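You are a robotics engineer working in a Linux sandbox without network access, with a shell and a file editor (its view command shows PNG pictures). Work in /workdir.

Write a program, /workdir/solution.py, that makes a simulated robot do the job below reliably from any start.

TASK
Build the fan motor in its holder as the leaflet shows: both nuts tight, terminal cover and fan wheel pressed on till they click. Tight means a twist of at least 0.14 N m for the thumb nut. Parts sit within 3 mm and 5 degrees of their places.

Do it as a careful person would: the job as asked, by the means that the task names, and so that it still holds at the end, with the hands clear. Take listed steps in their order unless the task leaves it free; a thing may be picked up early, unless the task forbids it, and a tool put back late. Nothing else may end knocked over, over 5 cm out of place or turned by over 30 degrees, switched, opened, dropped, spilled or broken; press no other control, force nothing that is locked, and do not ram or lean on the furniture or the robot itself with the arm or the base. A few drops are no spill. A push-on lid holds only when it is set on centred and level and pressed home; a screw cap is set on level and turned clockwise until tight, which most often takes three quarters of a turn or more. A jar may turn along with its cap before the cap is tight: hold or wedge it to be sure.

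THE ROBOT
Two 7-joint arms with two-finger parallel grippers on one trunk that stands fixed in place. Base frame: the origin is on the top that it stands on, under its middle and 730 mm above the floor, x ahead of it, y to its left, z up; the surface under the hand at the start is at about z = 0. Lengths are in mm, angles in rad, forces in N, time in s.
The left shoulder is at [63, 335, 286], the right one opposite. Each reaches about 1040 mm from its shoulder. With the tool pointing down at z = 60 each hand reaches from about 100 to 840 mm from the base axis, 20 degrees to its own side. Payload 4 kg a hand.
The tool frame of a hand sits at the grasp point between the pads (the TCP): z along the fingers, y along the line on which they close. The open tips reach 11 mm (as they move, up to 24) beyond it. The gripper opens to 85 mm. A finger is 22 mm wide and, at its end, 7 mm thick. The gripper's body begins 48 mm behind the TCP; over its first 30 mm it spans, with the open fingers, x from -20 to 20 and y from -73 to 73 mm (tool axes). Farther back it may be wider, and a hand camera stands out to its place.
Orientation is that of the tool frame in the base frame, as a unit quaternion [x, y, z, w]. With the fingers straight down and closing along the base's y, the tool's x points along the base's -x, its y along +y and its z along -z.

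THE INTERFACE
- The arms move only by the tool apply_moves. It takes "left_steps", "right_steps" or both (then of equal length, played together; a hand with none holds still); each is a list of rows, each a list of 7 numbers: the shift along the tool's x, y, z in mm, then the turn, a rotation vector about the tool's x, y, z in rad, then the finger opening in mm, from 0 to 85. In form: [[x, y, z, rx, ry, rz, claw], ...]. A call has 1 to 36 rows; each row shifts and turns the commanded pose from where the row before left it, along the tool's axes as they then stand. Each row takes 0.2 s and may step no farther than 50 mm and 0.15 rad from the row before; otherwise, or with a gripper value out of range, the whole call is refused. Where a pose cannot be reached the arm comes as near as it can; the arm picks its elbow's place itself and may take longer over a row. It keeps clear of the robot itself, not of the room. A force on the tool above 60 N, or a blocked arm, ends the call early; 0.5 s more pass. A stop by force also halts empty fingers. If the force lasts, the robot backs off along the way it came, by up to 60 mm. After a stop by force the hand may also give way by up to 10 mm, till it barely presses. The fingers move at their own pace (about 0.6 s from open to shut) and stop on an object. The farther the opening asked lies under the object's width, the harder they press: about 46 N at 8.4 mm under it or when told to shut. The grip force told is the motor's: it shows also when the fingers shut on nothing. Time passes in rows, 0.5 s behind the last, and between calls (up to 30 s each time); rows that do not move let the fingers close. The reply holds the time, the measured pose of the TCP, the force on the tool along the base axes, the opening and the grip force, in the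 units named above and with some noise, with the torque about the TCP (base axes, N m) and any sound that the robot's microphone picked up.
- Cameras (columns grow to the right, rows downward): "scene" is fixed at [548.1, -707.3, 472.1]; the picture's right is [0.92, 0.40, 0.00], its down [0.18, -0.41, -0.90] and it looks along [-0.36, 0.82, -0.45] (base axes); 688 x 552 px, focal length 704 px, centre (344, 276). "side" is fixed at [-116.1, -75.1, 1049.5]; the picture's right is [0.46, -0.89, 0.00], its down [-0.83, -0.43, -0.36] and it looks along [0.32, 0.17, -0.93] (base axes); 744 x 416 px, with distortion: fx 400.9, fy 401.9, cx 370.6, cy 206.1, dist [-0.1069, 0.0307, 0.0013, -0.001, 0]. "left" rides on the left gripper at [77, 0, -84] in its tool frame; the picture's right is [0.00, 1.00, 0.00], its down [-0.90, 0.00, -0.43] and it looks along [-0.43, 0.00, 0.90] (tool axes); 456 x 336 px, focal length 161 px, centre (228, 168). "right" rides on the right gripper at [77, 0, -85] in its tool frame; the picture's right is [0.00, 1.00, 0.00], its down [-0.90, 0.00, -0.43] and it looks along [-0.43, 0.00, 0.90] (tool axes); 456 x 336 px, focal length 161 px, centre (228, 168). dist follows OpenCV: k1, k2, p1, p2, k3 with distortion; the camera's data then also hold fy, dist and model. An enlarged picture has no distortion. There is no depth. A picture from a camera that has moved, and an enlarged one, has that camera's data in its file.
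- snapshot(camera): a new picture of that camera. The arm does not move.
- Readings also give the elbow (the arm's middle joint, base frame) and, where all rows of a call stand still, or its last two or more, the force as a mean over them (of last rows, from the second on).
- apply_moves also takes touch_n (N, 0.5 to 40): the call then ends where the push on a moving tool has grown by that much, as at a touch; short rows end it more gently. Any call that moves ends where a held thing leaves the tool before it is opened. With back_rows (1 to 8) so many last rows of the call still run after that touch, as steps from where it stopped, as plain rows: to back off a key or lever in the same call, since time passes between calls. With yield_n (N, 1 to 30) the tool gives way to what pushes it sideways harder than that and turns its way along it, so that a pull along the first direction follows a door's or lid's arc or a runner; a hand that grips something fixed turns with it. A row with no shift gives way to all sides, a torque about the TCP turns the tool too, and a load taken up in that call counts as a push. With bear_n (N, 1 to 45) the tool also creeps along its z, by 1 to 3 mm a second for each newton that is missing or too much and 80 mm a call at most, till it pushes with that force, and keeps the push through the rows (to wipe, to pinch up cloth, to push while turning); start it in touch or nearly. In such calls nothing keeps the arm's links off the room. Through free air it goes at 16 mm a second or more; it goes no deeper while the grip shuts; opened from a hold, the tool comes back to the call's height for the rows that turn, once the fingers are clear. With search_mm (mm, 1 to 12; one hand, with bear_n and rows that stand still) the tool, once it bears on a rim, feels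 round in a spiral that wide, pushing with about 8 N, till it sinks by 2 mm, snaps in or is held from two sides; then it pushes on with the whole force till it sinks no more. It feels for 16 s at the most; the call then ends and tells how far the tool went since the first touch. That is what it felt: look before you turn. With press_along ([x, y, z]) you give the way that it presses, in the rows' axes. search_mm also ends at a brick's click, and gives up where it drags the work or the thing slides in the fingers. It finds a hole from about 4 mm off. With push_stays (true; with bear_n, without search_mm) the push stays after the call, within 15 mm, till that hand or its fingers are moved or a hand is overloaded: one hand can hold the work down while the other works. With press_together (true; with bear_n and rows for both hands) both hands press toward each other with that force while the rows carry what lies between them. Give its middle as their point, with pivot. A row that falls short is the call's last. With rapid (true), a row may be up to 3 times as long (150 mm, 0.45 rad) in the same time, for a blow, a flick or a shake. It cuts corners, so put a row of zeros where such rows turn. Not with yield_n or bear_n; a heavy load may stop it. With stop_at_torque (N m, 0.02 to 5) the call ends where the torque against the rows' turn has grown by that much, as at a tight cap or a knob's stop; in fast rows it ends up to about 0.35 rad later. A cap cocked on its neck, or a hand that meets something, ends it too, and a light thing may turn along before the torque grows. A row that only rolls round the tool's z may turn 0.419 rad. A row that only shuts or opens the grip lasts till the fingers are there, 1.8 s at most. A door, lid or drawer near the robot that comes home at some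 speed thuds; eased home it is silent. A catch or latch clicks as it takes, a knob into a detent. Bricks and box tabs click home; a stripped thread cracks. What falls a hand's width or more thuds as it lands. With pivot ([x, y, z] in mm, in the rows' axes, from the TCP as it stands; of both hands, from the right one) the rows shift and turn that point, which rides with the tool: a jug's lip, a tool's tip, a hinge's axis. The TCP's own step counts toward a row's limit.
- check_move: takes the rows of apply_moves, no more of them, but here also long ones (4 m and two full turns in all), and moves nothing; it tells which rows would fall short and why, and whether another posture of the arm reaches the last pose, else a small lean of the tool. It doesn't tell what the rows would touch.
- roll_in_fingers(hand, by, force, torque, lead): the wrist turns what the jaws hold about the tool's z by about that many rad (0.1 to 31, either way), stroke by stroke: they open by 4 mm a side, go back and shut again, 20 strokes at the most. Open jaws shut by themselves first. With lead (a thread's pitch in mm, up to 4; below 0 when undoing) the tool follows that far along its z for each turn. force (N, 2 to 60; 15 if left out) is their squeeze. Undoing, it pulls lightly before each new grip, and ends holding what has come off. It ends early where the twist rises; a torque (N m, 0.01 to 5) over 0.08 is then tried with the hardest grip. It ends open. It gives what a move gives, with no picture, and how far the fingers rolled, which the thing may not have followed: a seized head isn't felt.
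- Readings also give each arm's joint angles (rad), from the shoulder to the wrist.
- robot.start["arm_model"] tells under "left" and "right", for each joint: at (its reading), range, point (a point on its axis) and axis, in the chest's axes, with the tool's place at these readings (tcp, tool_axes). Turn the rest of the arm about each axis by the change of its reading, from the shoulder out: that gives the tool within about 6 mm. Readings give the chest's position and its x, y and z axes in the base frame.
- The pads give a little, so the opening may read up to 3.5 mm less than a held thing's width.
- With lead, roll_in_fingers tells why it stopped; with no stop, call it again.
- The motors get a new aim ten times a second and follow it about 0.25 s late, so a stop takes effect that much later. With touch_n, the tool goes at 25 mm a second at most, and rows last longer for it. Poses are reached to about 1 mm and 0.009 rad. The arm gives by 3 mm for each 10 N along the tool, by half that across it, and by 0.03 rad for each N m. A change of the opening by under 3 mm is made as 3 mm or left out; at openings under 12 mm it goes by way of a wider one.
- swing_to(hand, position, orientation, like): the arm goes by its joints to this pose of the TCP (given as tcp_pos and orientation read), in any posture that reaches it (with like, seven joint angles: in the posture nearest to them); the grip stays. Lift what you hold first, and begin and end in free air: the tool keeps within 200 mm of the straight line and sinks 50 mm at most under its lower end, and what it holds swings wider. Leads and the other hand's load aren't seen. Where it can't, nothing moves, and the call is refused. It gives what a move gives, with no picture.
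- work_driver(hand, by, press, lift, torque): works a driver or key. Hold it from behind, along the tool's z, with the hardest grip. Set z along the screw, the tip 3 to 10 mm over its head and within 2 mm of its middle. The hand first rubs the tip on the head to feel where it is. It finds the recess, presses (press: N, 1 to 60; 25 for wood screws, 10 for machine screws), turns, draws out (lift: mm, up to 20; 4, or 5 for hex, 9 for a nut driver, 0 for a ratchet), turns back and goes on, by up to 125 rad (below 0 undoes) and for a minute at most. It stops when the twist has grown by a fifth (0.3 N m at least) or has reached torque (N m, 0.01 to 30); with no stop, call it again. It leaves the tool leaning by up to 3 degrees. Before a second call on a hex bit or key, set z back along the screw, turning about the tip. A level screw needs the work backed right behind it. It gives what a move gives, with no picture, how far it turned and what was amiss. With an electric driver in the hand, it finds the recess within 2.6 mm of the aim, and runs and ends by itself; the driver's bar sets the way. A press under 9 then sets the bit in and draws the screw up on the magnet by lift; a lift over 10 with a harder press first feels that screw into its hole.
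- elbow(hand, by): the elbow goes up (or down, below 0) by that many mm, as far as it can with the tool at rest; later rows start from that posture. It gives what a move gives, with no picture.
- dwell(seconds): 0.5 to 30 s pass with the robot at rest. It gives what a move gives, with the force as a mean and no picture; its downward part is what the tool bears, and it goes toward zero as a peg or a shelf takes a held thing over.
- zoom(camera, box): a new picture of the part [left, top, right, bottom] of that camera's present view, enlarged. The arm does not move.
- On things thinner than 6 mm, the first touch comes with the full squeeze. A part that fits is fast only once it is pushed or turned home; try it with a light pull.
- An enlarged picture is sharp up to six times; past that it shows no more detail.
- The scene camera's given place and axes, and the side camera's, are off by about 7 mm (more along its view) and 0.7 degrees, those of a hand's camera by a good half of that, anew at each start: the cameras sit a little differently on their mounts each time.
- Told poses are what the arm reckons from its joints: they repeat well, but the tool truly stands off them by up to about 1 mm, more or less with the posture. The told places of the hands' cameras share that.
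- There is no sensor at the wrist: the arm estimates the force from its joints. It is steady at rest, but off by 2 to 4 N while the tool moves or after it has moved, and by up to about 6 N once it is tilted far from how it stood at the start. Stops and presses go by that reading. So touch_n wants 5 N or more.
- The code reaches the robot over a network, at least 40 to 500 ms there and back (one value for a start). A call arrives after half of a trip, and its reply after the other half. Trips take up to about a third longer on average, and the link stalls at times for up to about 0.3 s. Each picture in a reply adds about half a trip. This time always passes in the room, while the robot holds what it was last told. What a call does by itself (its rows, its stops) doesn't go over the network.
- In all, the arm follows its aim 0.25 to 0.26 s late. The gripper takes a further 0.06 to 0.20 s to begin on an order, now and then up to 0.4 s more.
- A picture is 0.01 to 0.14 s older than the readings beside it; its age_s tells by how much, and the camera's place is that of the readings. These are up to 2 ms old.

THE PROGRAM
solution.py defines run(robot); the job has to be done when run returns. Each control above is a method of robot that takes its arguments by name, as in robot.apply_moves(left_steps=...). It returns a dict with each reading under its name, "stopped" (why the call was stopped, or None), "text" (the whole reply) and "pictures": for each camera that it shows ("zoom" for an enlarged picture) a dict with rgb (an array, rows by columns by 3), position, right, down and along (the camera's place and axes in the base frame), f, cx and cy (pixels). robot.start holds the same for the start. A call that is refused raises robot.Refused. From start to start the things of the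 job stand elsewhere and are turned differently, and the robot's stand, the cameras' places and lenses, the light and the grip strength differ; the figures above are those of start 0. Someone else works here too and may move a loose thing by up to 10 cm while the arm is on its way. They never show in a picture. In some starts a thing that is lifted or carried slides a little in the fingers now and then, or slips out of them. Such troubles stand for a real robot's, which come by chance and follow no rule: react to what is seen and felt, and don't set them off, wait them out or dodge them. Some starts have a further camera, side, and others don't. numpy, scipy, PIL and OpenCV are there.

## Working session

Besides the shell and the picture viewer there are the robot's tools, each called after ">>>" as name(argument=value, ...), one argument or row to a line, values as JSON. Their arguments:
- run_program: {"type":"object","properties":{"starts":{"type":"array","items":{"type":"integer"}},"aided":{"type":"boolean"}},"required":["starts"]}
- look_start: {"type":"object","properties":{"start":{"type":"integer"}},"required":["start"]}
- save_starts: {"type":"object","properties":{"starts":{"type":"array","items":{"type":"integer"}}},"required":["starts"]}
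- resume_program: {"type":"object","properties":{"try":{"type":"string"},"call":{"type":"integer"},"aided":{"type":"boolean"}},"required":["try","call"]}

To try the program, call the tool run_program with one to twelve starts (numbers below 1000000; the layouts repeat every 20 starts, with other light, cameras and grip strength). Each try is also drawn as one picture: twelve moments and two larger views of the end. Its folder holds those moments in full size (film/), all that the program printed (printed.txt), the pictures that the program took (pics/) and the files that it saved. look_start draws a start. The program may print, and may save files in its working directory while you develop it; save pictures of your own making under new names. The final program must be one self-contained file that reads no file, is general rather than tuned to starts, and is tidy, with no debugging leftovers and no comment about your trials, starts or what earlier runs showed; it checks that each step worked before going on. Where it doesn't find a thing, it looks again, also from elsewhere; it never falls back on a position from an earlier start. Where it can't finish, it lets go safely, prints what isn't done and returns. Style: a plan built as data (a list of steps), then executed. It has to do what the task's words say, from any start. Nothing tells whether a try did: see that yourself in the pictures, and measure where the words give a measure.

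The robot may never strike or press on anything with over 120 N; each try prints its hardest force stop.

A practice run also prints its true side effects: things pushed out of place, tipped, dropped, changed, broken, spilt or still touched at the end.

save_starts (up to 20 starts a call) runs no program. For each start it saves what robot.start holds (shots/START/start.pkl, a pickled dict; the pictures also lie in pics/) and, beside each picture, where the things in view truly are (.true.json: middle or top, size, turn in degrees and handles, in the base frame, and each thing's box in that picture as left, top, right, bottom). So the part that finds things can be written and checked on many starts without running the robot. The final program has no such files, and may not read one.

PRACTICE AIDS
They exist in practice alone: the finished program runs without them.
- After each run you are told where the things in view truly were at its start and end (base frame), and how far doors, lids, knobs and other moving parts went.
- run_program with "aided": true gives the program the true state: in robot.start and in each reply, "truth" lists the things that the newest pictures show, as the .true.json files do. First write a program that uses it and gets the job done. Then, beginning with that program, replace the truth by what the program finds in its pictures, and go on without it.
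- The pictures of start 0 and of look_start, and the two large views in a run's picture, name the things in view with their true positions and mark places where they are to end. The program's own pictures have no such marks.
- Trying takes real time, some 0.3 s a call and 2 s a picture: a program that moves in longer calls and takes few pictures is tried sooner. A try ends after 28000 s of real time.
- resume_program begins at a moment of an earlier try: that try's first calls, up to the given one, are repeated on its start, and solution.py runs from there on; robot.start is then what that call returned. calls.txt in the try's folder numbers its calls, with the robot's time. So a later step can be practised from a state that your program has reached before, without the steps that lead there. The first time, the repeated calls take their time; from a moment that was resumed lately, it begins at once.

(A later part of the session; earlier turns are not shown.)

>>> run_program(
  starts=[20,21,22,23,24,25],
  aided=true,
)

```text
start 20: the program ran to its end; ended at 2025 s after 966 calls; force stops 0; side effects: none; picture: runs/017_start20/film.png
truly, at the start (base frame, mm): rubber bush middle [235.0, 149.0, 6.0], turned 7.0 degrees; blue spacer middle [234.0, -96.0, 10.0], turned 74.0 degrees; rubber bush middle [235.0, 312.0, 6.0], turned 102.0 degrees; blue spacer middle [108.0, -1.0, 10.0], turned -92.0 degrees; grey bearing bridge middle [141.0, 420.0, 7.0], turned 37.0 degrees; stator middle [420.0, 255.0, 15.0], turned -15.0 degrees; rotor middle [404.0, 385.0, 38.0], turned -131.0 degrees; orange thrust collar middle [239.0, -195.0, 4.0], turned -152.0 degrees; gold bearing strap middle [107.0, -129.0, 6.0], turned 110.0 degrees; thumb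 nut middle [321.0, 276.0, 10.0], turned -123.0 degrees; thumb nut middle [425.0, -11.0, 10.0], turned 85.0 degrees; terminal cover middle [198.0, -199.0, 7.0], turned 158.0 degrees; fan wheel middle [458.0, -138.0, 24.0], turned 59.0 degrees; fan bracket middle [354.0, 110.0, 49.0], turned -90.0 degrees; leaflet middle [623.0, 175.0, 133.0], turned -85.0 degrees; fuse carton middle [639.0, -210.0, 18.0], turned -84.0 degrees
truly, at the end (base frame, mm): rubber bush middle [339.0, 139.0, 20.0], turned 144.0 degrees; blue spacer middle [340.0, 138.0, 63.0], turned 106.0 degrees; rubber bush middle [339.0, 82.0, 20.0], turned 65.0 degrees; blue spacer middle [339.0, 83.0, 63.0], turned -126.0 degrees; grey bearing bridge middle [339.0, 111.0, 33.0], turned 88.0 degrees; stator middle [358.0, 110.0, 55.0], turned -90.0 degrees; rotor middle [339.0, 110.0, 62.0], turned 138.0 degrees; orange thrust collar middle [339.0, 110.0, 68.0], turned -110.0 degrees; gold bearing strap middle [339.0, 110.0, 78.0], turned 90.0 degrees; thumb nut middle [339.0, 82.0, 91.0], turned 160.0 degrees; thumb nut middle [339.0, 138.0, 91.0], turned 35.0 degrees; terminal cover middle [385.0, 110.0, 70.0], turned -90.0 degrees; fan wheel middle [337.0, 107.0, 113.0], turned -135.0 degrees
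[97] slide on bush: the fingers missed the bush
[275] slide on spacer: stopped (right hand): the held thing left the tool; the commanded pose is now the measured one
[541] slide on fan: the bracket does not show in its holder
[647] slide on fan: the bracket does not show in its holder
[753] slide on fan: the bracket does not show in its holder
[859] slide on fan: the bracket does not show in its holder
[965] slide on fan: the bracket does not show in its holder
[965] slide on fan failed 5 times. Not done: slide on fan, press home fan, check motor

start 21: the program ran to its end; ended at 2236 s after 960 calls; force stops 0; side effects: none; picture: runs/017_start21/film.png
truly, at the start (base frame, mm): rubber bush middle [287.0, 262.0, 6.0], turned 75.0 degrees; blue spacer middle [283.0, -208.0, 10.0], turned -159.0 degrees; rubber bush middle [396.0, 481.0, 6.0], turned 52.0 degrees; blue spacer middle [93.0, 153.0, 10.0], turned -50.0 degrees; grey bearing bridge middle [457.0, 422.0, 7.0], turned -78.0 degrees; stator middle [154.0, 471.0, 15.0], turned 147.0 degrees; rotor middle [153.0, 337.0, 38.0], turned -134.0 degrees; orange thrust collar middle [324.0, 17.0, 4.0], turned -46.0 degrees; gold bearing strap middle [270.0, 309.0, 6.0], turned -179.0 degrees; thumb nut middle [239.0, 24.0, 10.0], turned 77.0 degrees; thumb nut middle [64.0, 61.0, 10.0], turned -22.0 degrees; terminal cover middle [148.0, 269.0, 7.0], turned -14.0 degrees; fan wheel middle [85.0, -179.0, 24.0], turned 129.0 degrees; fan bracket middle [304.0, 160.0, 49.0], turned -90.0 degrees; door hook carton middle [589.0, 660.0, 35.0], turned -78.0 degrees; roller carton middle [589.0, 510.0, 28.0], turned -97.0 degrees
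truly, at the end (base frame, mm): rubber bush middle [289.0, 133.0, 20.0], turned 65.0 degrees; blue spacer middle [289.0, 133.0, 63.0], turned -129.0 degrees; rubber bush middle [290.0, 188.0, 20.0], turned 34.0 degrees; grey bearing bridge middle [289.0, 160.0, 33.0], turned 90.0 degrees; stator middle [307.0, 161.0, 55.0], turned -90.0 degrees; rotor middle [288.0, 161.0, 62.0], turned -164.0 degrees; orange thrust collar middle [289.0, 160.0, 68.0], turned -29.0 degrees; gold bearing strap middle [289.0, 161.0, 78.0], turned 89.0 degrees; thumb nut middle [289.0, 188.0, 91.0], turned 41.0 degrees; thumb nut middle [289.0, 132.0, 91.0], turned -58.0 degrees; terminal cover middle [334.0, 160.0, 70.0], turned -90.0 degrees; fan wheel middle [285.0, 161.0, 113.0], turned 176.0 degrees; leaflet middle [578.0, -480.0, 133.0], turned -90.0 degrees
[96] slide on bush: the bush does not sit well in the fingers
[513] press home cover: the right arm fell short
[536] slide on fan: the bracket does not show in its holder
[641] slide on fan: the bracket does not show in its holder
[747] slide on fan: the bracket does not show in its holder
[853] slide on fan: the bracket does not show in its holder
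[959] slide on fan: the bracket does not show in its holder
[959] slide on fan failed 5 times. Not done: slide on fan, press home fan, check motor

start 22: the program ran to its end; ended at 1275 s after 596 calls; force stops 0; side effects: none; picture: runs/017_start22/film.png
truly, at the start (base frame, mm): rubber bush middle [191.0, 164.0, 6.0], turned 39.0 degrees; blue spacer middle [277.0, -99.0, 10.0], turned -140.0 degrees; rubber bush middle [298.0, 255.0, 6.0], turned 124.0 degrees; blue spacer middle [318.0, -57.0, 10.0], turned 156.0 degrees; grey bearing bridge middle [311.0, 374.0, 7.0], turned 146.0 degrees; stator middle [434.0, 245.0, 15.0], turned -127.0 degrees; rotor middle [297.0, 211.0, 38.0], turned -168.0 degrees; orange thrust collar middle [208.0, -166.0, 4.0], turned 25.0 degrees; gold bearing strap middle [188.0, -285.0, 6.0], turned -34.0 degrees; thumb nut middle [259.0, 105.0, 10.0], turned -149.0 degrees; thumb nut middle [187.0, -33.0, 10.0], turned 25.0 degrees; terminal cover middle [504.0, -51.0, 7.0], turned -146.0 degrees; fan wheel middle [449.0, -232.0, 24.0], turned 57.0 degrees; fan bracket middle [354.0, 60.0, 49.0], turned -90.0 degrees; leaflet middle [654.0, 131.0, 133.0], turned -87.0 degrees; fuse carton middle [639.0, -260.0, 18.0], turned -84.0 degrees
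truly, at the end (base frame, mm): rubber bush middle [339.0, 89.0, 20.0], turned 35.0 degrees; blue spacer middle [277.0, -99.0, 10.0], turned -140.0 degrees; rubber bush middle [339.0, 33.0, 20.0], turned 113.0 degrees; blue spacer middle [318.0, -57.0, 10.0], turned 156.0 degrees; grey bearing bridge middle [340.0, 61.0, 33.0], turned 90.0 degrees; stator middle [359.0, 61.0, 55.0], turned -90.0 degrees; rotor middle [396.0, 195.0, 15.0], turned -113.0 degrees; orange thrust collar middle [208.0, -166.0, 4.0], turned 25.0 degrees; gold bearing strap middle [188.0, -285.0, 6.0], turned -34.0 degrees; thumb nut middle [259.0, 105.0, 10.0], turned -149.0 degrees; thumb nut middle [187.0, -33.0, 10.0], turned 25.0 degrees; terminal cover middle [504.0, -51.0, 7.0], turned -146.0 degrees; fan wheel middle [449.0, -232.0, 24.0], turned 57.0 degrees
[168] slide on rotor: stopped (left hand): the held thing left the tool; the commanded pose is now the measured one
[274] slide on rotor: no rotor is in sight
[381] slide on rotor: no rotor is in sight
[488] slide on rotor: no rotor is in sight
[595] slide on rotor: no rotor is in sight
[595] slide on rotor failed 5 times. Not done: slide on rotor, slide on spacer, slide on spacer, slide on collar, slide on strap, slide on nut, screw tight nut, slide on nut, screw tight nut, slide on cover,

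start 23: the program ran to its end; ended at 1007 s after 461 calls; force stops 0; side effects: none; picture: runs/017_start23/film.png
truly, at the start (base frame, mm): rubber bush middle [388.0, 167.0, 6.0], turned 176.0 degrees; blue spacer middle [206.0, -308.0, 10.0], turned 133.0 degrees; rubber bush middle [314.0, 197.0, 6.0], turned 117.0 degrees; blue spacer middle [213.0, 30.0, 10.0], turned -80.0 degrees; grey bearing bridge middle [163.0, 36.0, 7.0], turned -75.0 degrees; stator middle [191.0, 369.0, 15.0], turned 61.0 degrees; rotor middle [230.0, 184.0, 38.0], turned -152.0 degrees; orange thrust collar middle [468.0, -179.0, 4.0], turned -93.0 degrees; gold bearing strap middle [197.0, -205.0, 6.0], turned 166.0 degrees; thumb nut middle [108.0, -206.0, 10.0], turned 49.0 degrees; thumb nut middle [358.0, -343.0, 10.0], turned -27.0 degrees; terminal cover middle [278.0, -103.0, 7.0], turned -157.0 degrees; fan wheel middle [373.0, -191.0, 24.0], turned -175.0 degrees; leaflet middle [613.0, 57.0, 133.0], turned -90.0 degrees; fuse carton middle [639.0, -310.0, 18.0], turned -84.0 degrees; blue microswitch middle [418.0, -425.0, 6.0], turned -82.0 degrees
truly, at the end (base frame, mm): rubber bush middle [339.0, 38.0, 20.0], turned 131.0 degrees; blue spacer middle [339.0, -17.0, 63.0], turned 104.0 degrees; rubber bush middle [339.0, -17.0, 20.0], turned 87.0 degrees; blue spacer middle [338.0, 38.0, 63.0], turned -95.0 degrees; grey bearing bridge middle [339.0, 10.0, 33.0], turned -90.0 degrees; stator middle [358.0, 11.0, 55.0], turned -89.0 degrees; rotor middle [339.0, 10.0, 62.0], turned -91.0 degrees; orange thrust collar middle [338.0, 10.0, 68.0], turned 15.0 degrees; gold bearing strap middle [339.0, 11.0, 78.0], turned 90.0 degrees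; thumb nut middle [339.0, -18.0, 91.0], turned -69.0 degrees; thumb nut middle [339.0, 38.0, 91.0], turned 110.0 degrees; terminal cover middle [385.0, 11.0, 70.0], turned -89.0 degrees; fan wheel middle [342.0, 9.0, 111.0], turned -20.0 degrees
[420] press home cover: the left arm fell short
[455] press home fan: the right arm fell short

start 24: the program ran to its end; ended at 1401 s after 598 calls; force stops 0; side effects: none; picture: runs/017_start24/film.png
truly, at the start (base frame, mm): rubber bush middle [320.0, -17.0, 6.0], turned -149.0 degrees; blue spacer middle [249.0, 325.0, 10.0], turned -165.0 degrees; rubber bush middle [285.0, 303.0, 6.0], turned -173.0 degrees; blue spacer middle [179.0, -182.0, 10.0], turned -147.0 degrees; grey bearing bridge middle [172.0, 302.0, 7.0], turned -81.0 degrees; stator middle [445.0, 264.0, 15.0], turned -158.0 degrees; rotor middle [402.0, 446.0, 38.0], turned -132.0 degrees; orange thrust collar middle [269.0, -22.0, 4.0], turned 48.0 degrees; gold bearing strap middle [203.0, 121.0, 6.0], turned -20.0 degrees; thumb nut middle [234.0, 176.0, 10.0], turned 8.0 degrees; thumb nut middle [147.0, -67.0, 10.0], turned -154.0 degrees; terminal cover middle [206.0, -84.0, 7.0], turned -98.0 degrees; fan wheel middle [396.0, -197.0, 24.0], turned -76.0 degrees; fan bracket middle [354.0, 110.0, 49.0], turned -90.0 degrees; leaflet middle [640.0, 63.0, 133.0], turned -90.0 degrees; blue microswitch middle [418.0, -325.0, 6.0], turned -82.0 degrees
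truly, at the end (base frame, mm): rubber bush middle [339.0, 139.0, 20.0], turned -88.0 degrees; blue spacer middle [249.0, 325.0, 10.0], turned -165.0 degrees; rubber bush middle [339.0, 82.0, 20.0], turned 100.0 degrees; blue spacer middle [179.0, -182.0, 10.0], turned -147.0 degrees; grey bearing bridge middle [339.0, 110.0, 33.0], turned -90.0 degrees; stator middle [358.0, 110.0, 55.0], turned -90.0 degrees; rotor middle [413.0, 233.0, 15.0], turned 176.0 degrees; orange thrust collar middle [269.0, -22.0, 4.0], turned 48.0 degrees; gold bearing strap middle [203.0, 121.0, 6.0], turned -20.0 degrees; thumb nut middle [234.0, 176.0, 10.0], turned 8.0 degrees; thumb nut middle [147.0, -67.0, 10.0], turned -154.0 degrees; terminal cover middle [206.0, -84.0, 7.0], turned -98.0 degrees; fan wheel middle [396.0, -197.0, 24.0], turned -76.0 degrees
[170] slide on rotor: stopped (left hand): the held thing left the tool; the commanded pose is now the measured one
[276] slide on rotor: no rotor is in sight
[383] slide on rotor: no rotor is in sight
[490] slide on rotor: no rotor is in sight
[597] slide on rotor: no rotor is in sight
[597] slide on rotor failed 5 times. Not done: slide on rotor, slide on spacer, slide on spacer, slide on collar, slide on strap, slide on nut, screw tight nut, slide on nut, screw tight nut, slide on cover,

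start 25: the program ran to its end; ended at 720 s after 352 calls; force stops 0; side effects: none; picture: runs/017_start25/film.png
truly, at the start (base frame, mm): rubber bush middle [157.0, -47.0, 6.0], turned -90.0 degrees; blue spacer middle [147.0, 66.0, 10.0], turned -58.0 degrees; rubber bush middle [154.0, -94.0, 6.0], turned -4.0 degrees; blue spacer middle [80.0, -204.0, 10.0], turned 124.0 degrees; grey bearing bridge middle [151.0, 267.0, 7.0], turned -138.0 degrees; stator middle [348.0, 232.0, 15.0], turned 113.0 degrees; rotor middle [82.0, 66.0, 38.0], turned -161.0 degrees; orange thrust collar middle [87.0, -68.0, 4.0], turned -146.0 degrees; gold bearing strap middle [71.0, -148.0, 6.0], turned -25.0 degrees; thumb nut middle [470.0, -187.0, 10.0], turned -39.0 degrees; thumb nut middle [14.0, -212.0, 10.0], turned -84.0 degrees; terminal cover middle [218.0, -72.0, 7.0], turned -30.0 degrees; fan wheel middle [295.0, -167.0, 24.0], turned -84.0 degrees; leaflet middle [561.0, 105.0, 133.0], turned -84.0 degrees; fan bracket middle [254.0, 60.0, 49.0], turned -90.0 degrees; leaflet middle [528.0, -580.0, 133.0], turned -90.0 degrees
truly, at the end (base frame, mm): rubber bush middle [239.0, 89.0, 20.0], turned -93.0 degrees; blue spacer middle [147.0, 66.0, 10.0], turned -58.0 degrees; rubber bush middle [156.0, -75.0, 7.0], turned -110.0 degrees; blue spacer middle [80.0, -204.0, 10.0], turned 124.0 degrees; grey bearing bridge middle [151.0, 267.0, 7.0], turned -138.0 degrees; stator middle [348.0, 232.0, 15.0], turned 113.0 degrees; rotor middle [82.0, 66.0, 38.0], turned -161.0 degrees; orange thrust collar middle [87.0, -68.0, 4.0], turned -146.0 degrees; gold bearing strap middle [71.0, -148.0, 6.0], turned -25.0 degrees; thumb nut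 middle [470.0, -187.0, 10.0], turned -39.0 degrees; thumb nut middle [14.0, -212.0, 10.0], turned -84.0 degrees; terminal cover middle [218.0, -72.0, 7.0], turned -30.0 degrees; fan wheel middle [295.0, -167.0, 24.0], turned -84.0 degrees
[73] slide on bush: the bush does not sit well in the fingers
[123] slide on bush: the bush has shifted in the fingers
[194] slide on bush: the bush does not sit well in the fingers
[243] slide on bush: the bush has shifted in the fingers
[244] slide on bush: stopped (left hand): the held thing left the tool; the commanded pose is now the measured one
[283] slide on bush: the bush is not where it was seen
[351] slide on bush: the bush is out of reach
[351] slide on bush failed 5 times. Not done: slide on bush, slide on bridge, slide on stator, slide on rotor, slide on spacer, slide on spacer, slide on collar, slide on strap, slide on nut, screw tight nu
```

```bash
cd /workdir && tail -3 tmp/mem.log && awk '{print $4}' tmp/mem.log | sort -n | tail -1 && grep END runs/017_start2*/trace.txt && cut -c1-210 runs/017_start23/trace.txt
```

```text
23:38:55 Mem: 3984 491 3449 13 268 3492 0.06 0.09 0.10 1/132 5329
23:39:55 Mem: 3984 486 3467 13 255 3497 0.12 0.10 0.10 2/132 5335
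23:40:55 Mem: 3984 361 3553 13 295 3623 0.04 0.08 0.09 2/128 5462
1036
runs/017_start20/trace.txt:END t 2025.0 cpu 108.03 MB 224
runs/017_start21/trace.txt:END t 2236.3 cpu 106.79 MB 223
runs/017_start22/trace.txt:END t 1274.6 cpu 131.66 MB 221
runs/017_start23/trace.txt:END t 1006.5 cpu 36.39 MB 223
runs/017_start24/trace.txt:END t 1400.9 cpu 139.71 MB 222
runs/017_start25/trace.txt:END t 720.3 cpu 83.2 MB 223
STEP 0 find bracket call 0 t 0.0
   fit calibrate pic 49 [ 0.6  -4.99  4.33] [ 0.09  0.07 -0.7 ] [-0.52  0.7 ] sup 0.91 1887
   fit calibrate pic 65 [-1.02 -0.13 -2.45] [-0.2  -0.21 -0.06] [-0.3   0.73] sup 0.93 1904
STEP 1 find parts call 65 t 145.8
  stock 4 spacer(211,31) cover(279,-103) nut(109,-205) bridge(164,36) collar(467,-178) fan(374,-190) bush(314,197) bush(389,167) spacer(205,-307) nut(359,-342) rotor(231,185) stator(209,360) strap(203,-206)  
STEP 2 slide on bush call 65 t 145.8
  pick bush left [389. 167.   0.] lean 0 w 16 (0.0, 0.0) cost 0.12 call 65 
   fit pick bush pic 69 [ 0.5  -0.35  0.  ] [0. 0. 0.] sup 0.93 96
     likeness 0.88
   fit pick bush pic 73 [0.22 0.26 0.  ] [0. 0. 0.] sup 0.57 49
    holds 14.3 21.5
   fit watch_held bush pic 78 [-0.05  0.09  0.  ] [ 0. -0.  0.] sup 0.48 50
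   fit watch_motor pic 79 [-0.23 -0.04 -0.08] [0.   0.   0.01] [] sup 0.93 451
   > 82 lower {'touch_n': 12} at [-28.    0.   15.4] F [-2.5 -0.5  2.1] w 15.9  the force on the tool changed by as much as was asked; the   
   fit watch_motor pic 86 [-0.25 -0.47  0.12] [0.   0.   0.07] [] sup 0.92 386
   fit height_on_motor bush pic 87 [ 0.27  0.06 -1.02] [-0.  0.  0.] sup 0.93 54
     likeness 0.92
     height -1.02
STEP 3 slide on bush call 87 t 199.7
  pick bush left [314. 197.   0.] lean 0 w 16 (0.0, 0.0) cost 0.29 call 87 
   fit pick bush pic 91 [ 0.24 -0.45  0.  ] [0. 0. 0.] sup 0.96 96
     likeness 0.95
   fit pick bush pic 95 [ 0.31 -0.09  0.  ] [0. 0. 0.] sup 0.53 49
    holds 14.3 20.7
   fit watch_held bush pic 101 [0.08 0.04 0.01] [ 0.  -0.1  0. ] sup 0.53 49
   fit watch_motor pic 102 [ 0.51  0.09 -0.09] [0.   0.   0.02] [] sup 0.85 360
   > 105 lower {'touch_n': 12} at [28.4  0.5 14.9] F [-1.   0.9  2.6] w 15.9  the force on the tool changed by as much as was asked; the   
   fit watch_motor pic 109 [0.41 0.4  0.31] [0.   0.   0.01] [] sup 0.91 375
   fit height_on_motor bush pic 110 [-0.05  0.16 -0.21] [-0.1  0.   0. ] sup 0.91 52
     likeness 0.91
     height -0.21
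STEP 4 slide on bridge call 110 t 236.4
  pick bridge right [164.  36.   0.] lean 0 w 22 (0.0, 0.0) cost 0.21 call 110 
   fit pick bridge pic 115 [-0.42 -0.1   0.  ] [ 0.  0. -0.] sup 0.92 355
     likeness 0.89
   fit pick bridge pic 119 [0.16 0.11 0.  ] [0.  0.  0.1] sup 0.73 218
    holds 21.9 37.5
   fit watch_held bridge pic 124 [-0.16  0.01  0.14] [-0.  -0.2 -0.1] sup 0.77 222
   fit watch_motor pic 125 [-1.   -0.51 -0.07] [0.   0.   0.07] [] sup 0.87 534
   > 128 lower {'touch_n': 12} at [-0.2 -0.5 25.8] F [-0.7 -1.3  0.8] w 21.9  the force on the tool changed by as much as was asked; the   
   fit watch_motor pic 132 [-0.21 -0.71  0.04] [0.   0.   0.05] [] sup 0.67 526
   fit height_on_motor bridge pic 133 [-0.   -0.15 -0.71] [ 0. -0. -0.] sup 0.88 297
     likeness 0.88
     height -0.71
STEP 5 slide on stator call 133 t 286.4
  pick stator right [209. 360.   0.] lean 11 w 72 (0, 9) cost 2.02 call 133 
   fit pick stator pic 137 [0.24 0.31 0.  ] [0.  0.  0.1] sup 0.94 403
     likeness 0.89
   fit pick stator pic 141 [0.43 0.05 0.  ] [0.  0.  0.3] sup 0.94 284
    holds 72.1 40.4
   fit watch_held stator pic 147 [-0.39 -0.04  0.4 ] [ 0.  -0.2  0.1] sup 0.91 284
   fit watch_motor pic 148 [ 0.93  0.92 -0.07] [ 0.    0.   -0.02] [] sup 0.96 214
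   fit watch_motor pic 155 [ 0.06 -0.05 -0.02] [ 0.    0.   -0.13] [] sup 0.53 700
   fit height_on_motor stator pic 156 [-0.32 -0.18 -0.87] [ 0.   0.2 -0.2] sup 0.95 365
     likeness 0.94
     height -0.8
STEP 6 slide on rotor call 156 t 327.8
  pick rotor right [231. 185.   0.] lean 0 w 15 (0.0, 0.0) cost 0.53 call 156 
   fit pick rotor pic 160 [-0.25 -0.07  0.  ] [0. 0. 0.] sup 0.91 249
     likeness 0.68
   fit pick rotor pic 164 [0.74 0.28 0.  ] [0. 0. 0.] sup 0.73 125
    holds 14.3 29.7
   fit watch_held rotor pic 170 [-0.05 -0.01  0.07] [ 0.  -0.3  0. ] sup 0.85 125
   fit watch_motor pic 171 [-0.52 -1.04 -0.54] [ 0.    0.   -0.04] [] sup 0.97 1043
   > 173 lower {'touch_n': 12} at [-0.8  0.  24.1] F [-0.4 -2.4  0.2] w 14.3  the force on the tool changed by as much as was asked; the   
   fit watch_motor pic 177 [-0.13 -0.08  0.35] [0.   0.   0.12] [] sup 0.85 727
   fit height_on_motor rotor pic 178 [-0.32  0.26 -0.34] [0.1 0.1 0. ] sup 0.93 199
     likeness 0.85
     height -0.34
STEP 7 slide on spacer call 178 t 361.9
  pick spacer right [211.  31.   0.] lean 0 w 12.3 (0.0, 0.0) cost 0.1 call 178 
   fit pick spacer pic 182 [0.01 0.01 0.  ] [0. 0. 0.] sup 0.95 165
     likeness 0.92
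   fit pick spacer pic 186 [ 0.25 -0.14  0.  ] [0. 0. 0.] sup 0.79 108
    holds 12.4 38.9
   fit watch_held spacer pic 191 [-0.16 -0.02  0.06] [ 0.  -0.2  0. ] sup 0.75 108
   fit watch_motor pic 192 [-0.09  0.02 -0.56] [ 0.    0.   -0.15] [] sup 0.87 808
   > 194 lower {'touch_n': 12} at [-28.3   0.   54.2] F [-1.6 -1.4 -0.2] w 12.4  the force on the tool changed by as much as was asked; the   
   fit watch_motor pic 198 [ 0.25  0.   -0.1 ] [ 0.    0.   -0.09] [] sup 0.92 712
   fit height_on_motor spacer pic 199 [-0.21  0.07 -0.19] [-0.  0.  0.] sup 0.91 136
     likeness 0.85
     height -0.19
STEP 8 slide on spacer call 199 t 391.5
  pick spacer left [ 205. -307.    0.] lean 0 w 12.3 (0.0, 0.0) cost 1.18 call 199 
   fit pick spacer pic 205 [0.34 0.41 0.  ] [0. 0. 0.] sup 0.92 165
     likeness 0.91
   fit pick spacer pic 209 [ 0.03 -0.25  0.  ] [0. 0. 0.] sup 0.77 71
    holds 11.9 31.6
   fit watch_held spacer pic 214 [-0.05  0.01  0.06] [ 0.  -0.2  0. ] sup 0.82 72
   fit watch_motor pic 215 [ 0.35  0.52 -0.38] [0.   0.   0.13] [] sup 0.87 817
   > 217 lower {'touch_n': 12} at [28.5  0.5 54.6] F [-0.7  0.3  1. ] w 11.9  the force on the tool changed by as much as was asked; the   
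   fit watch_motor pic 221 [ 0.28 -0.25  0.21] [ 0.    0.   -0.05] [] sup 0.9 721
   fit height_on_motor spacer pic 222 [ 0.72 -0.08  0.1 ] [ 0.1 -0.   0. ] sup 0.82 133
     likeness 0.8
     height 0.1
STEP 9 slide on collar call 222 t 441.2
  pick collar right [ 467. -178.    0.] lean 0 w 15 (0.0, 0.0) cost 0.09 call 222 
   fit pick collar pic 227 [-0.2   0.43  0.  ] [0. 0. 0.] sup 0.89 152
     likeness 0.86
   fit pick collar pic 231 [ 0.29 -0.3   0.  ] [0. 0. 0.] sup 0.83 129
    holds 14.3 29.3
   fit watch_held collar pic 236 [-0.1  -0.01  0.09] [-0.   0.1  0. ] sup 0.87 129
   fit watch_motor pic 237 [-0.78 -0.34 -0.01] [0.   0.   0.03] [] sup 0.85 1093
   > 239 lower {'touch_n': 12} at [-0.4 -0.3 64.4] F [-1.3 -1.4 -0.6] w 14.3  the force on the tool changed by as much as was asked; the   
   fit watch_motor pic 243 [0.01 0.24 0.24] [0.   0.   0.04] [] sup 0.89 1053
   fit height_on_motor collar pic 244 [-0.47 -0.09  0.18] [-0. -0.  0.] sup 0.93 119
     likeness 0.91
     height 0.18
STEP 10 slide on strap call 244 t 484.7
  pick strap left [ 203. -206.    0.] lean 0 w 22 (0.0, 0.0) cost 0.63 call 244 
   fit pick strap pic 249 [ 0.17 -0.26  0.  ] [0.  0.  0.2] sup 0.95 258
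     likeness 0.93
   fit pick strap pic 253 [ 0.53 -0.17  0.  ] [0.  0.  0.2] sup 0.87 159
    holds 21.9 37.3
   fit watch_held strap pic 259 [-0.    0.03  0.21] [-0.   0.2  0. ] sup 0.93 159
   fit watch_motor pic 260 [ 0.77  0.6  -0.03] [ 0.    0.   -0.12] [] sup 0.86 969
   > 262 lower {'touch_n': 12} at [-0.1  0.6 73.4] F [-2.1  0.3  2.4] w 21.9  the force on the tool changed by as much as was asked; the   
   fit watch_motor pic 266 [-0.29 -0.2   0.02] [0.   0.   0.11] [] sup 0.6 1109
   fit height_on_motor strap pic 267 [ 0.05  0.13 -1.01] [-0.1 -0.  -0.3] sup 0.97 211
     likeness 0.93
     height -0.01
STEP 11 slide on nut call 267 t 528.8
  pick nut right [ 359. -342.    0.] lean 0 w 21.5 (0.0, 0.0) cost 0.32 call 267 
   fit pick nut pic 272 [0.05 0.31 0.  ] [0. 0. 0.] sup 0.72 114
     likeness 0.71
   fit pick nut pic 276 [-0.24 -0.69  0.  ] [0. 0. 0.] sup 0.6 113
    holds 21.9 41.7
   fit watch_held nut pic 281 [ 0.01 -0.03  0.  ] [ 0.   0.1 -0. ] sup 0.66 113
   fit watch_motor pic 282 [-0.5  -0.72  0.06] [ 0.    0.   -0.12] [] sup 0.91 771
   > 284 lower {'touch_n': 12} at [-28.5   0.6  86.4] F [-0.4 -1.5  0. ] w 21.9  the force on the tool changed by as much as was asked; the   
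   fit watch_motor pic 288 [-0.31  0.19  0.28] [0.   0.   0.16] [] sup 0.86 777
   fit height_on_motor nut pic 289 [-0.05  0.01 -0.33] [-0.  -0.1  0. ] sup 0.69 124
     likeness 0.65
     height -0.33
STEP 12 screw tight nut call 289 t 571.1
   fit watch_motor pic 293 [ 0.1   0.43 -0.14] [ 0.    0.   -0.05] [] sup 0.92 793
   fit height_on_motor nut pic 294 [-0.14 -0.01 -0.24] [-0.1 -0.1  0. ] sup 0.67 124
     likeness 0.63
     height 4.76
   > 325 carry_out {} at [-27.9   0.3 116.8] F [-1.5 -1.5 -0.9] w 32.7 the twist at the wrist rose to the torque asked for  fingers rolled: 0.035 strokes: 2 stopped: the twist at the wrist rose to the torque as
   fit watch_motor pic 328 [ 0.67  0.67 -0.12] [0.   0.   0.86] [] sup 0.84 836
   fit height_on_motor nut pic 329 [-0.1  -0.07  0.07] [0.1 0.  0. ] sup 0.68 123
     likeness 0.67
     height 0.07
STEP 13 slide on nut call 329 t 713.0
  pick nut left [ 109. -205.    0.] lean 0 w 21.5 (0.0, 0.0) cost 0.59 call 329 
   fit pick nut pic 334 [-0.03 -0.34  0.  ] [0. 0. 0.] sup 0.75 114
     likeness 0.73
   fit pick nut pic 338 [ 0.14 -0.24  0.  ] [0. 0. 0.] sup 0.62 106
    holds 21.9 41.2
   fit watch_held nut pic 343 [ 0.11 -0.04 -0.01] [ 0.   0.3 -0. ] sup 0.65 106
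   fit watch_motor pic 344 [0.17 0.22 0.29] [ 0.    0.   -0.28] [] sup 0.94 785
   > 346 lower {'touch_n': 12} at [27.7 -0.2 86. ] F [-1.1  0.4  2.1] w 21.9  the force on the tool changed by as much as was asked; the   
   fit watch_motor pic 350 [-0.29 -0.08  0.25] [ 0.    0.   -0.14] [] sup 0.88 738
   fit height_on_motor nut pic 351 [-0.15 -0.09 -0.95] [0.3 0.  0. ] sup 0.72 120
     likeness 0.68
     height -0.95
STEP 14 screw tight nut call 351 t 754.0
   fit watch_motor pic 355 [-0.02 -0.02 -0.3 ] [0.   0.   0.03] [] sup 0.91 783
   fit height_on_motor nut pic 356 [-0.09  0.06  0.14] [ 0.3 -0.   0. ] sup 0.77 120
     likeness 0.73
     height 4.14
   > 385 carry_out {} at [ 27.9  -0.3 116.3] F [-2.1  1.5  0. ] w 33.2 the twist at the wrist rose to the torque asked for  fingers rolled: 0.244 strokes: 2 stopped: the twist at the wrist rose to the torque as
   fit watch_motor pic 388 [-0.11 -0.25  0.23] [ 0.    0.   -0.13] [] sup 0.86 791
   fit height_on_motor nut pic 389 [ 0.08 -0.03 -0.64] [0.1 0.1 0. ] sup 0.7 113
     likeness 0.68
     height -0.64
STEP 15 slide on cover call 389 t 889.2
  pick cover left [ 279. -103.    0.] lean 0 w 12.6 (0.0, 0.0) cost 0.28 call 389 
   fit pick cover pic 393 [-0.22 -0.38  0.  ] [ 0.   0.  -0.2] sup 0.92 88
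     likeness 0.91
   fit pick cover pic 397 [-0.01 -0.21  0.  ] [ 0.   0.  -0.5] sup 0.66 45
    holds 12.7 36.8
   fit watch_held cover pic 403 [ 0.08 -0.07  0.01] [-0.  0. -0.] sup 0.6 43
   fit watch_motor pic 404 [-0.06  0.56 -0.28] [ 0.    0.   -0.03] [] sup 0.87 1116
   > 406 lower {'touch_n': 12} at [ 0.1 46.  64.9] F [-2.7  1.3  2.8] w 12.7  the force on the tool changed by as much as was asked; the   
   fit watch_motor pic 410 [ 0.18 -0.37 -0.06] [0.   0.   0.01] [] sup 0.87 969
   fit height_on_motor cover pic 411 [-0.07 -0.13 -0.23] [-0.1 -0.1  0.5] sup 0.86 87
     likeness 0.86
     height -0.23
STEP 16 press home cover call 411 t 918.4
   fit watch_motor pic 415 [-0.01  0.07  0.09] [ 0.    0.   -0.13] [] sup 0.93 994
   > 418 press_home {'touch_n': 8} at [  0.2  45.6 102.6] F [-1.8  2.2  3.7] w 0.0  the force on the tool changed by as much as was asked; the   
   > 419 press_home {'bear_n': 22} at [ -0.1  45.8 101.1] F [-5.5  5.6 21.2] w 0.0  snap 
!! 420 press home cover: the left arm fell short
STEP 17 slide on fan call 421 t 933.1
  pick fan right [ 374. -190.    0.] lean 0 w 22 (0.0, 0.0) cost 0.19 call 421 
   fit pick fan pic 426 [-0.34 -0.01  0.  ] [ 0.   0.  -0.2] sup 0.94 316
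     likeness 0.9
   fit pick fan pic 430 [-0.25 -0.27  0.  ] [ 0.   0.  -0.2] sup 0.76 180
    holds 21.3 28.3
   fit watch_held fan pic 436 [0.05 0.1  0.12] [ 0.  -0.2 -0.2] sup 0.84 180
   fit watch_motor pic 437 [-0.7  -0.92  0.54] [0.   0.   0.34] [] sup 0.46 1866
   fit watch_motor pic 443 [-0.04  0.44 -0.67] [0.   0.   0.16] [] sup 0.36 1072
   fit height_on_motor fan pic 444 [ 0.24 -0.21  0.36] [ 0.2  0.1 -0.1] sup 0.87 267
     likeness 0.82
     height 0.36
STEP 18 press home fan call 444 t 975.9
   fit watch_motor pic 448 [0.31 0.03 0.48] [0.   0.   0.09] [] sup 0.48 1119
   > 451 press_home {'touch_n': 8} at [ -0.3   0.5 160.8] F [-1.7 -1.3  0.4] w 0.0  the force on the tool changed by as much as was asked; the   
   > 452 press_home {'bear_n': 22} at [ -1.5   1.3 160.6] F [-3.1 -2.9 22. ] w 0.0   
   > 453 press_home {'bear_n': 30} at [ -1.9   1.5 160.5] F [-4.5 -4.4 30. ] w 0.0   
   > 454 press_home {'bear_n': 38} at [ -1.8   1.7 159.5] F [-5.6 -7.3 36.7] w 0.0  snap 
!! 455 press home fan: the right arm fell short
STEP 19 check motor call 456 t 993.3
   fit watch_motor pic 460 [-0.54 -0.4   0.28] [ 0.    0.   -0.08] [] sup 0.56 990
END t 1006.5 cpu 36.39 MB 223
```

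View /workdir/runs/017_start23/film.png

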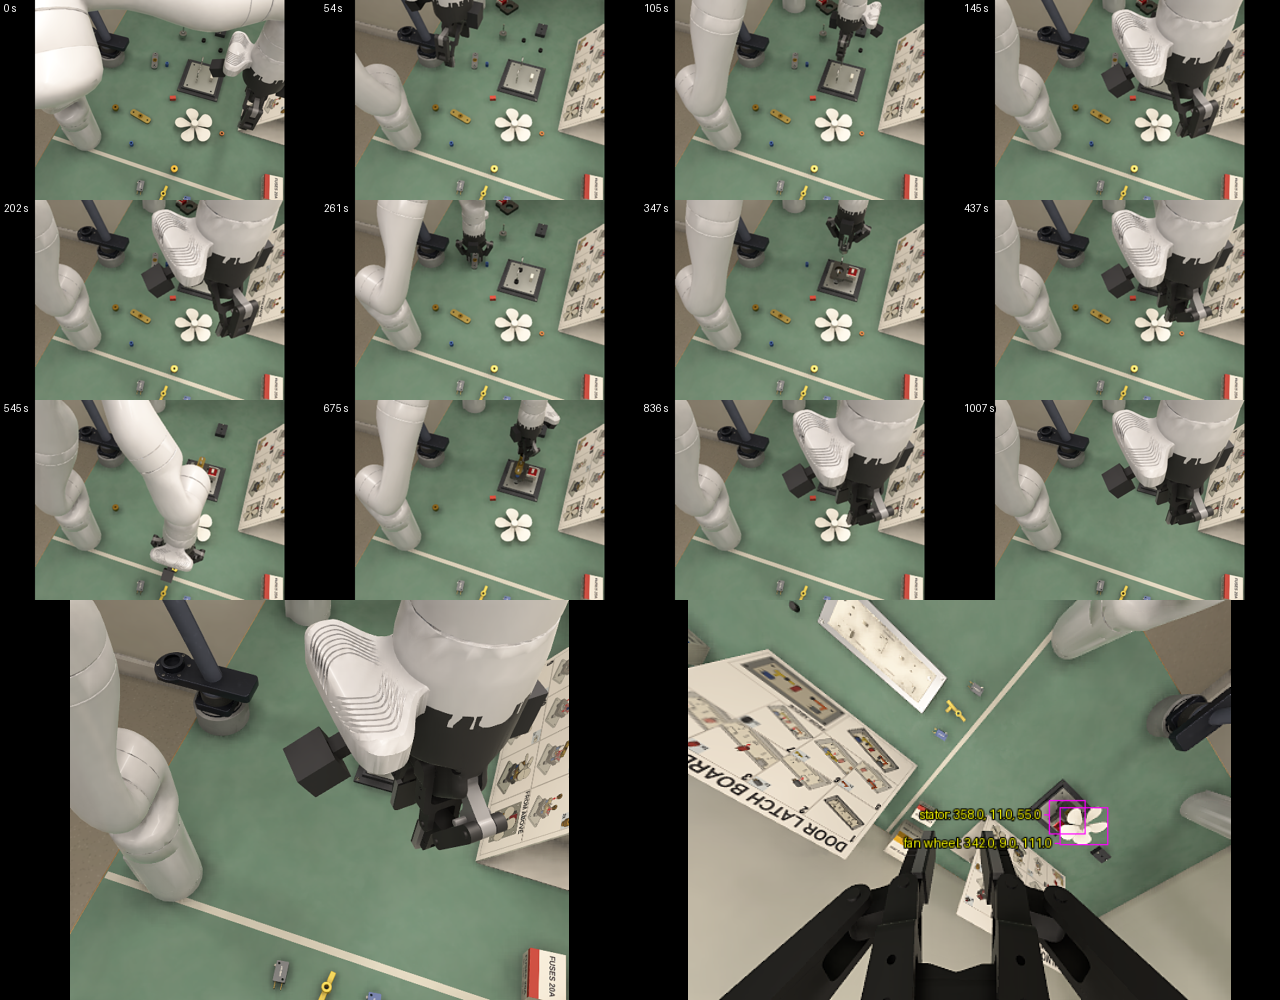

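```bash
cd /workdir && for s in 22 24; do echo == $s; grep -A7 "STEP 6" runs/017_start$s/trace.txt | cut -c1-230; done; echo == 20; grep -B5 -A14 "^!! 275" runs/017_start20/trace.txt | cut -c1-200; grep -B4 "^!! 97" runs/017_start20/trace.txt | cut -c1-200; echo == 21;  grep -B6 "^!! 96" runs/017_start21/trace.txt | cut -c1-200; echo == 25; sed -n 4,60p runs/017_start25/trace.txt | grep -v stock| cut -c1-200
```

```text
== 22
STEP 6 slide on rotor call 157 t 328.3
  pick rotor left [299. 212.   0.] lean 0 w 15 (0.0, 0.0) cost 0.37 call 157 
   fit pick rotor pic 161 [0.46 0.3  0.  ] [0. 0. 0.] sup 0.82 250
     likeness 0.63
   fit pick rotor pic 165 [ 0.16 -0.63  0.  ] [0. 0. 0.] sup 0.79 108
    holds 14.4 45.7
   > 168 follow {} at [-55.5  -5.9  99.4] F [ 1.  -2.1  1.3] w 8.5  the held thing left the tool; the commanded pose is now the thud stopped (left hand): the held thing left the tool; the commanded pose is now the measured one
!! 168 slide on rotor: stopped (left hand): the held thing left the tool; the commanded pose is now the measured one
== 24
STEP 6 slide on rotor call 159 t 368.8
  pick rotor left [403. 445.   0.] lean 0 w 15 (0.0, 0.0) cost 0.12 call 159 
   fit pick rotor pic 163 [ 0.19 -0.34  0.  ] [0. 0. 0.] sup 0.89 250
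     likeness 0.69
   fit pick rotor pic 167 [0.07 0.07 0.  ] [0. 0. 0.] sup 0.74 96
    holds 14.4 30.8
   > 170 follow {} at [-155.2   73.1   95.5] F [-0.2 -0.2  0.9] w 9.0  the held thing left the tool; the commanded pose is now the thud stopped (left hand): the held thing left the tool; the commanded pose is now the measured one
!! 170 slide on rotor: stopped (left hand): the held thing left the tool; the commanded pose is now the measured one
== 20
   fit pick spacer pic 268 [-0.27  0.31  0.  ] [0. 0. 0.] sup 0.76 165
     likeness 0.76
   fit pick spacer pic 272 [ 0.9  -0.18  0.  ] [0. 0. 0.] sup 0.69 141
    holds 12.6 46.6
   > 275 follow {} at [ 126.1 -170.4   85.1] F [-0.7  0.6 -1.6] w 6.3  the held thing left the tool; the commanded pose is now the  stopped (right hand): the held thing left the tool; the commanded po
!! 275 slide on spacer: stopped (right hand): the held thing left the tool; the commanded pose is now the measured one
  stock 4 nut(424,-12) nut(322,277) collar(240,-195) cover(196,-198) spacer(148,-8) fan(455,-140) strap(105,-124)  
  pick spacer left [148.  -8.   0.] lean 0 w 12.3 (0.0, 0.0) cost 0.16 call 310 
   fit pick spacer pic 315 [ 0.02 -0.25  0.  ] [0. 0. 0.] sup 0.89 165
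     likeness 0.88
   fit pick spacer pic 319 [-0.26 -0.34  0.  ] [0. 0. 0.] sup 0.67 102
    holds 12.6 44.3
   fit watch_held spacer pic 324 [-0.44 -0.01  0.02] [ 0.  -0.1  0. ] sup 0.77 70
   fit watch_motor pic 325 [-0.07  0.24  0.05] [ 0.    0.   -0.06] [] sup 0.88 1022
   > 327 lower {'touch_n': 12} at [28.3 -0.2 53.4] F [-1.7 -0.9  0.2] w 11.8  the force on the tool changed by as much as was asked; the   
   fit watch_motor pic 331 [ 0.27 -0.32 -0.59] [0. 0. 0.] [] sup 0.91 936
   fit height_on_motor spacer pic 332 [ 0.06 -0.03 -0.09] [-0. -0.  0.] sup 0.86 138
     likeness 0.82
     height -0.09
STEP 9 slide on collar call 332 t 700.1
STEP 3 slide on bush call 90 t 213.7
  pick bush right [235. 312.   0.] lean 0 w 16 (0.0, 0.0) cost 1.15 call 90 
   fit pick bush pic 94 [-0.29  0.25  0.  ] [0. 0. 0.] sup 0.82 96
     likeness 0.78
!! 97 slide on bush: the fingers missed the bush
== 21
     height -0.06
STEP 3 slide on bush call 87 t 222.2
  pick bush right [291. 261.   0.] lean 0 w 16 (0.0, 0.0) cost 0.99 call 87 
   fit pick bush pic 92 [0.45 0.8  0.  ] [0. 0. 0.] sup 0.83 96
     likeness 0.78
   fit pick bush pic 96 [-0.05 -0.12  0.  ] [0. 0. 0.] sup 0.36 52
!! 96 slide on bush: the bush does not sit well in the fingers
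== 25
STEP 1 find parts call 65 t 130.3
STEP 2 slide on bush call 65 t 130.3
  pick bush left [157. -46.   0.] lean 0 w 16 (0.0, 0.0) cost 0.18 call 65 
   fit pick bush pic 69 [0.41 0.32 0.  ] [0. 0. 0.] sup 0.75 96
     likeness 0.7
   fit pick bush pic 73 [0.06 0.41 0.  ] [0. 0. 0.] sup 0.38 45
!! 73 slide on bush: the bush does not sit well in the fingers
  pick bush left [157. -46.   0.] lean 0 w 16 (0.0, 0.0) cost 0.22 call 108 
   fit pick bush pic 113 [ 0.64 -0.44  0.  ] [0. 0. 0.] sup 0.76 96
     likeness 0.69
   fit pick bush pic 117 [0.03 0.23 0.  ] [0. 0. 0.] sup 0.49 45
    holds 14.0 14.9
   fit watch_held bush pic 123 [-0.05  0.18 -0.  ] [ 0.  0. -0.] sup 0.39 47
!! 123 slide on bush: the bush has shifted in the fingers
   > 126 set_down {'touch_n': 7} at [119.6  60.4   0.1] F [0.5 0.8 0.8] w 14.0  the force on the tool changed by as much as was asked; the   
  pick bush right [301. -59.   0.] lean 0 w 16 (0.0, 0.0) cost 0.15 call 162 
   fit pick bush pic 166 [0.38 0.5  0.  ] [0. 0. 0.] sup 0.87 96
     likeness 0.83
   fit pick bush pic 170 [-0.18 -0.26  0.  ] [0. 0. 0.] sup 0.66 44
    holds 14.0 18.2
   fit watch_held bush pic 175 [-0.39 -0.09 -0.03] [-0.   0.1  0. ] sup 0.64 45
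   fit watch_motor pic 176 [-1.1   0.65  0.04] [ 0.    0.   -0.22] [] sup 0.81 345
   > 178 lower {'touch_n': 12} at [-28.    0.2  90.7] F [-1.2  0.5 -1.1] w 14.0  the force on the tool changed by as much as was asked; the   
   > 179 lower {'bear_n': 14} at [-28.1  -0.5  81. ] F [ 0.5 -1.6  0.5] w 16.1  it sank and bears again, or is held from two sides; the com  the right tool went since the first touch: [-1.1, -0.4, -9.
   > 180 lower {'bear_n': 14} at [-28.   -0.1  16.1] F [-0.4 -1.9  0.9] w 16.1  it sank and bears again, or is held from two sides; the com  the right tool went since the first touch: [0.3, -1.0, -65.
   fit watch_motor pic 184 [-0.27 -0.41  0.19] [ 0.    0.   -0.02] [] sup 0.91 251
   fit height_on_motor bush pic 185 [ 0.19  0.06 -1.92] [0. 0. 0.] sup 0.89 52
     likeness 0.88
     height -1.92
STEP 3 slide on bush call 185 t 363.2
  pick bush left [155. -92.   0.] lean 0 w 16 (0.0, 0.0) cost 0.27 call 185 
   fit pick bush pic 190 [-0.36 -0.6   0.  ] [0. 0. 0.] sup 0.79 96
     likeness 0.74
   fit pick bush pic 194 [ 0.16 -0.31  0.  ] [0. 0. 0.] sup 0.34 46
!! 194 slide on bush: the bush does not sit well in the fingers
  pick bush left [154. -92.   0.] lean 0 w 16 (0.0, 0.0) cost 0.27 call 229 
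   fit pick bush pic 234 [ 0.35 -0.58  0.  ] [0. 0. 0.] sup 0.76 96
     likeness 0.69
   fit pick bush pic 238 [0.03 0.21 0.  ] [0. 0. 0.] sup 0.48 47
    holds 14.0 19.7
   fit watch_held bush pic 243 [-0.06  0.17 -0.01] [ 0.  0. -0.] sup 0.33 45
!! 243 slide on bush: the bush has shifted in the fingers
   > 244 follow {} at [113.7  57.   87.7] F [ 1.1  1.4 -0.8] w 11.2  the held thing left the tool; the commanded pose is now the thud stopped (left hand): the held thing left the tool; the commanded p
!! 244 slide on bush: stopped (left hand): the held thing left the tool; the commanded pose is now the measured one
  pick bush left [157. -73.   0.] lean 0 w 16 (0.0, 0.0) cost 0.24 call 278 
   fit pick bush pic 283 [0.39 0.58 0.  ] [0. 0. 0.] sup 0.29 96
     likeness 0.23
!! 283 slide on bush: the bush is not where it was seen
!! 351 slide on bush: the bush is out of reach
!! 351 slide on bush failed 5 times. Not done: slide on bush, slide on bridge, slide on stator, slide on rotor, slide on spacer, slide on spacer, slide on collar, slide on strap, slide on nut, screw t
```

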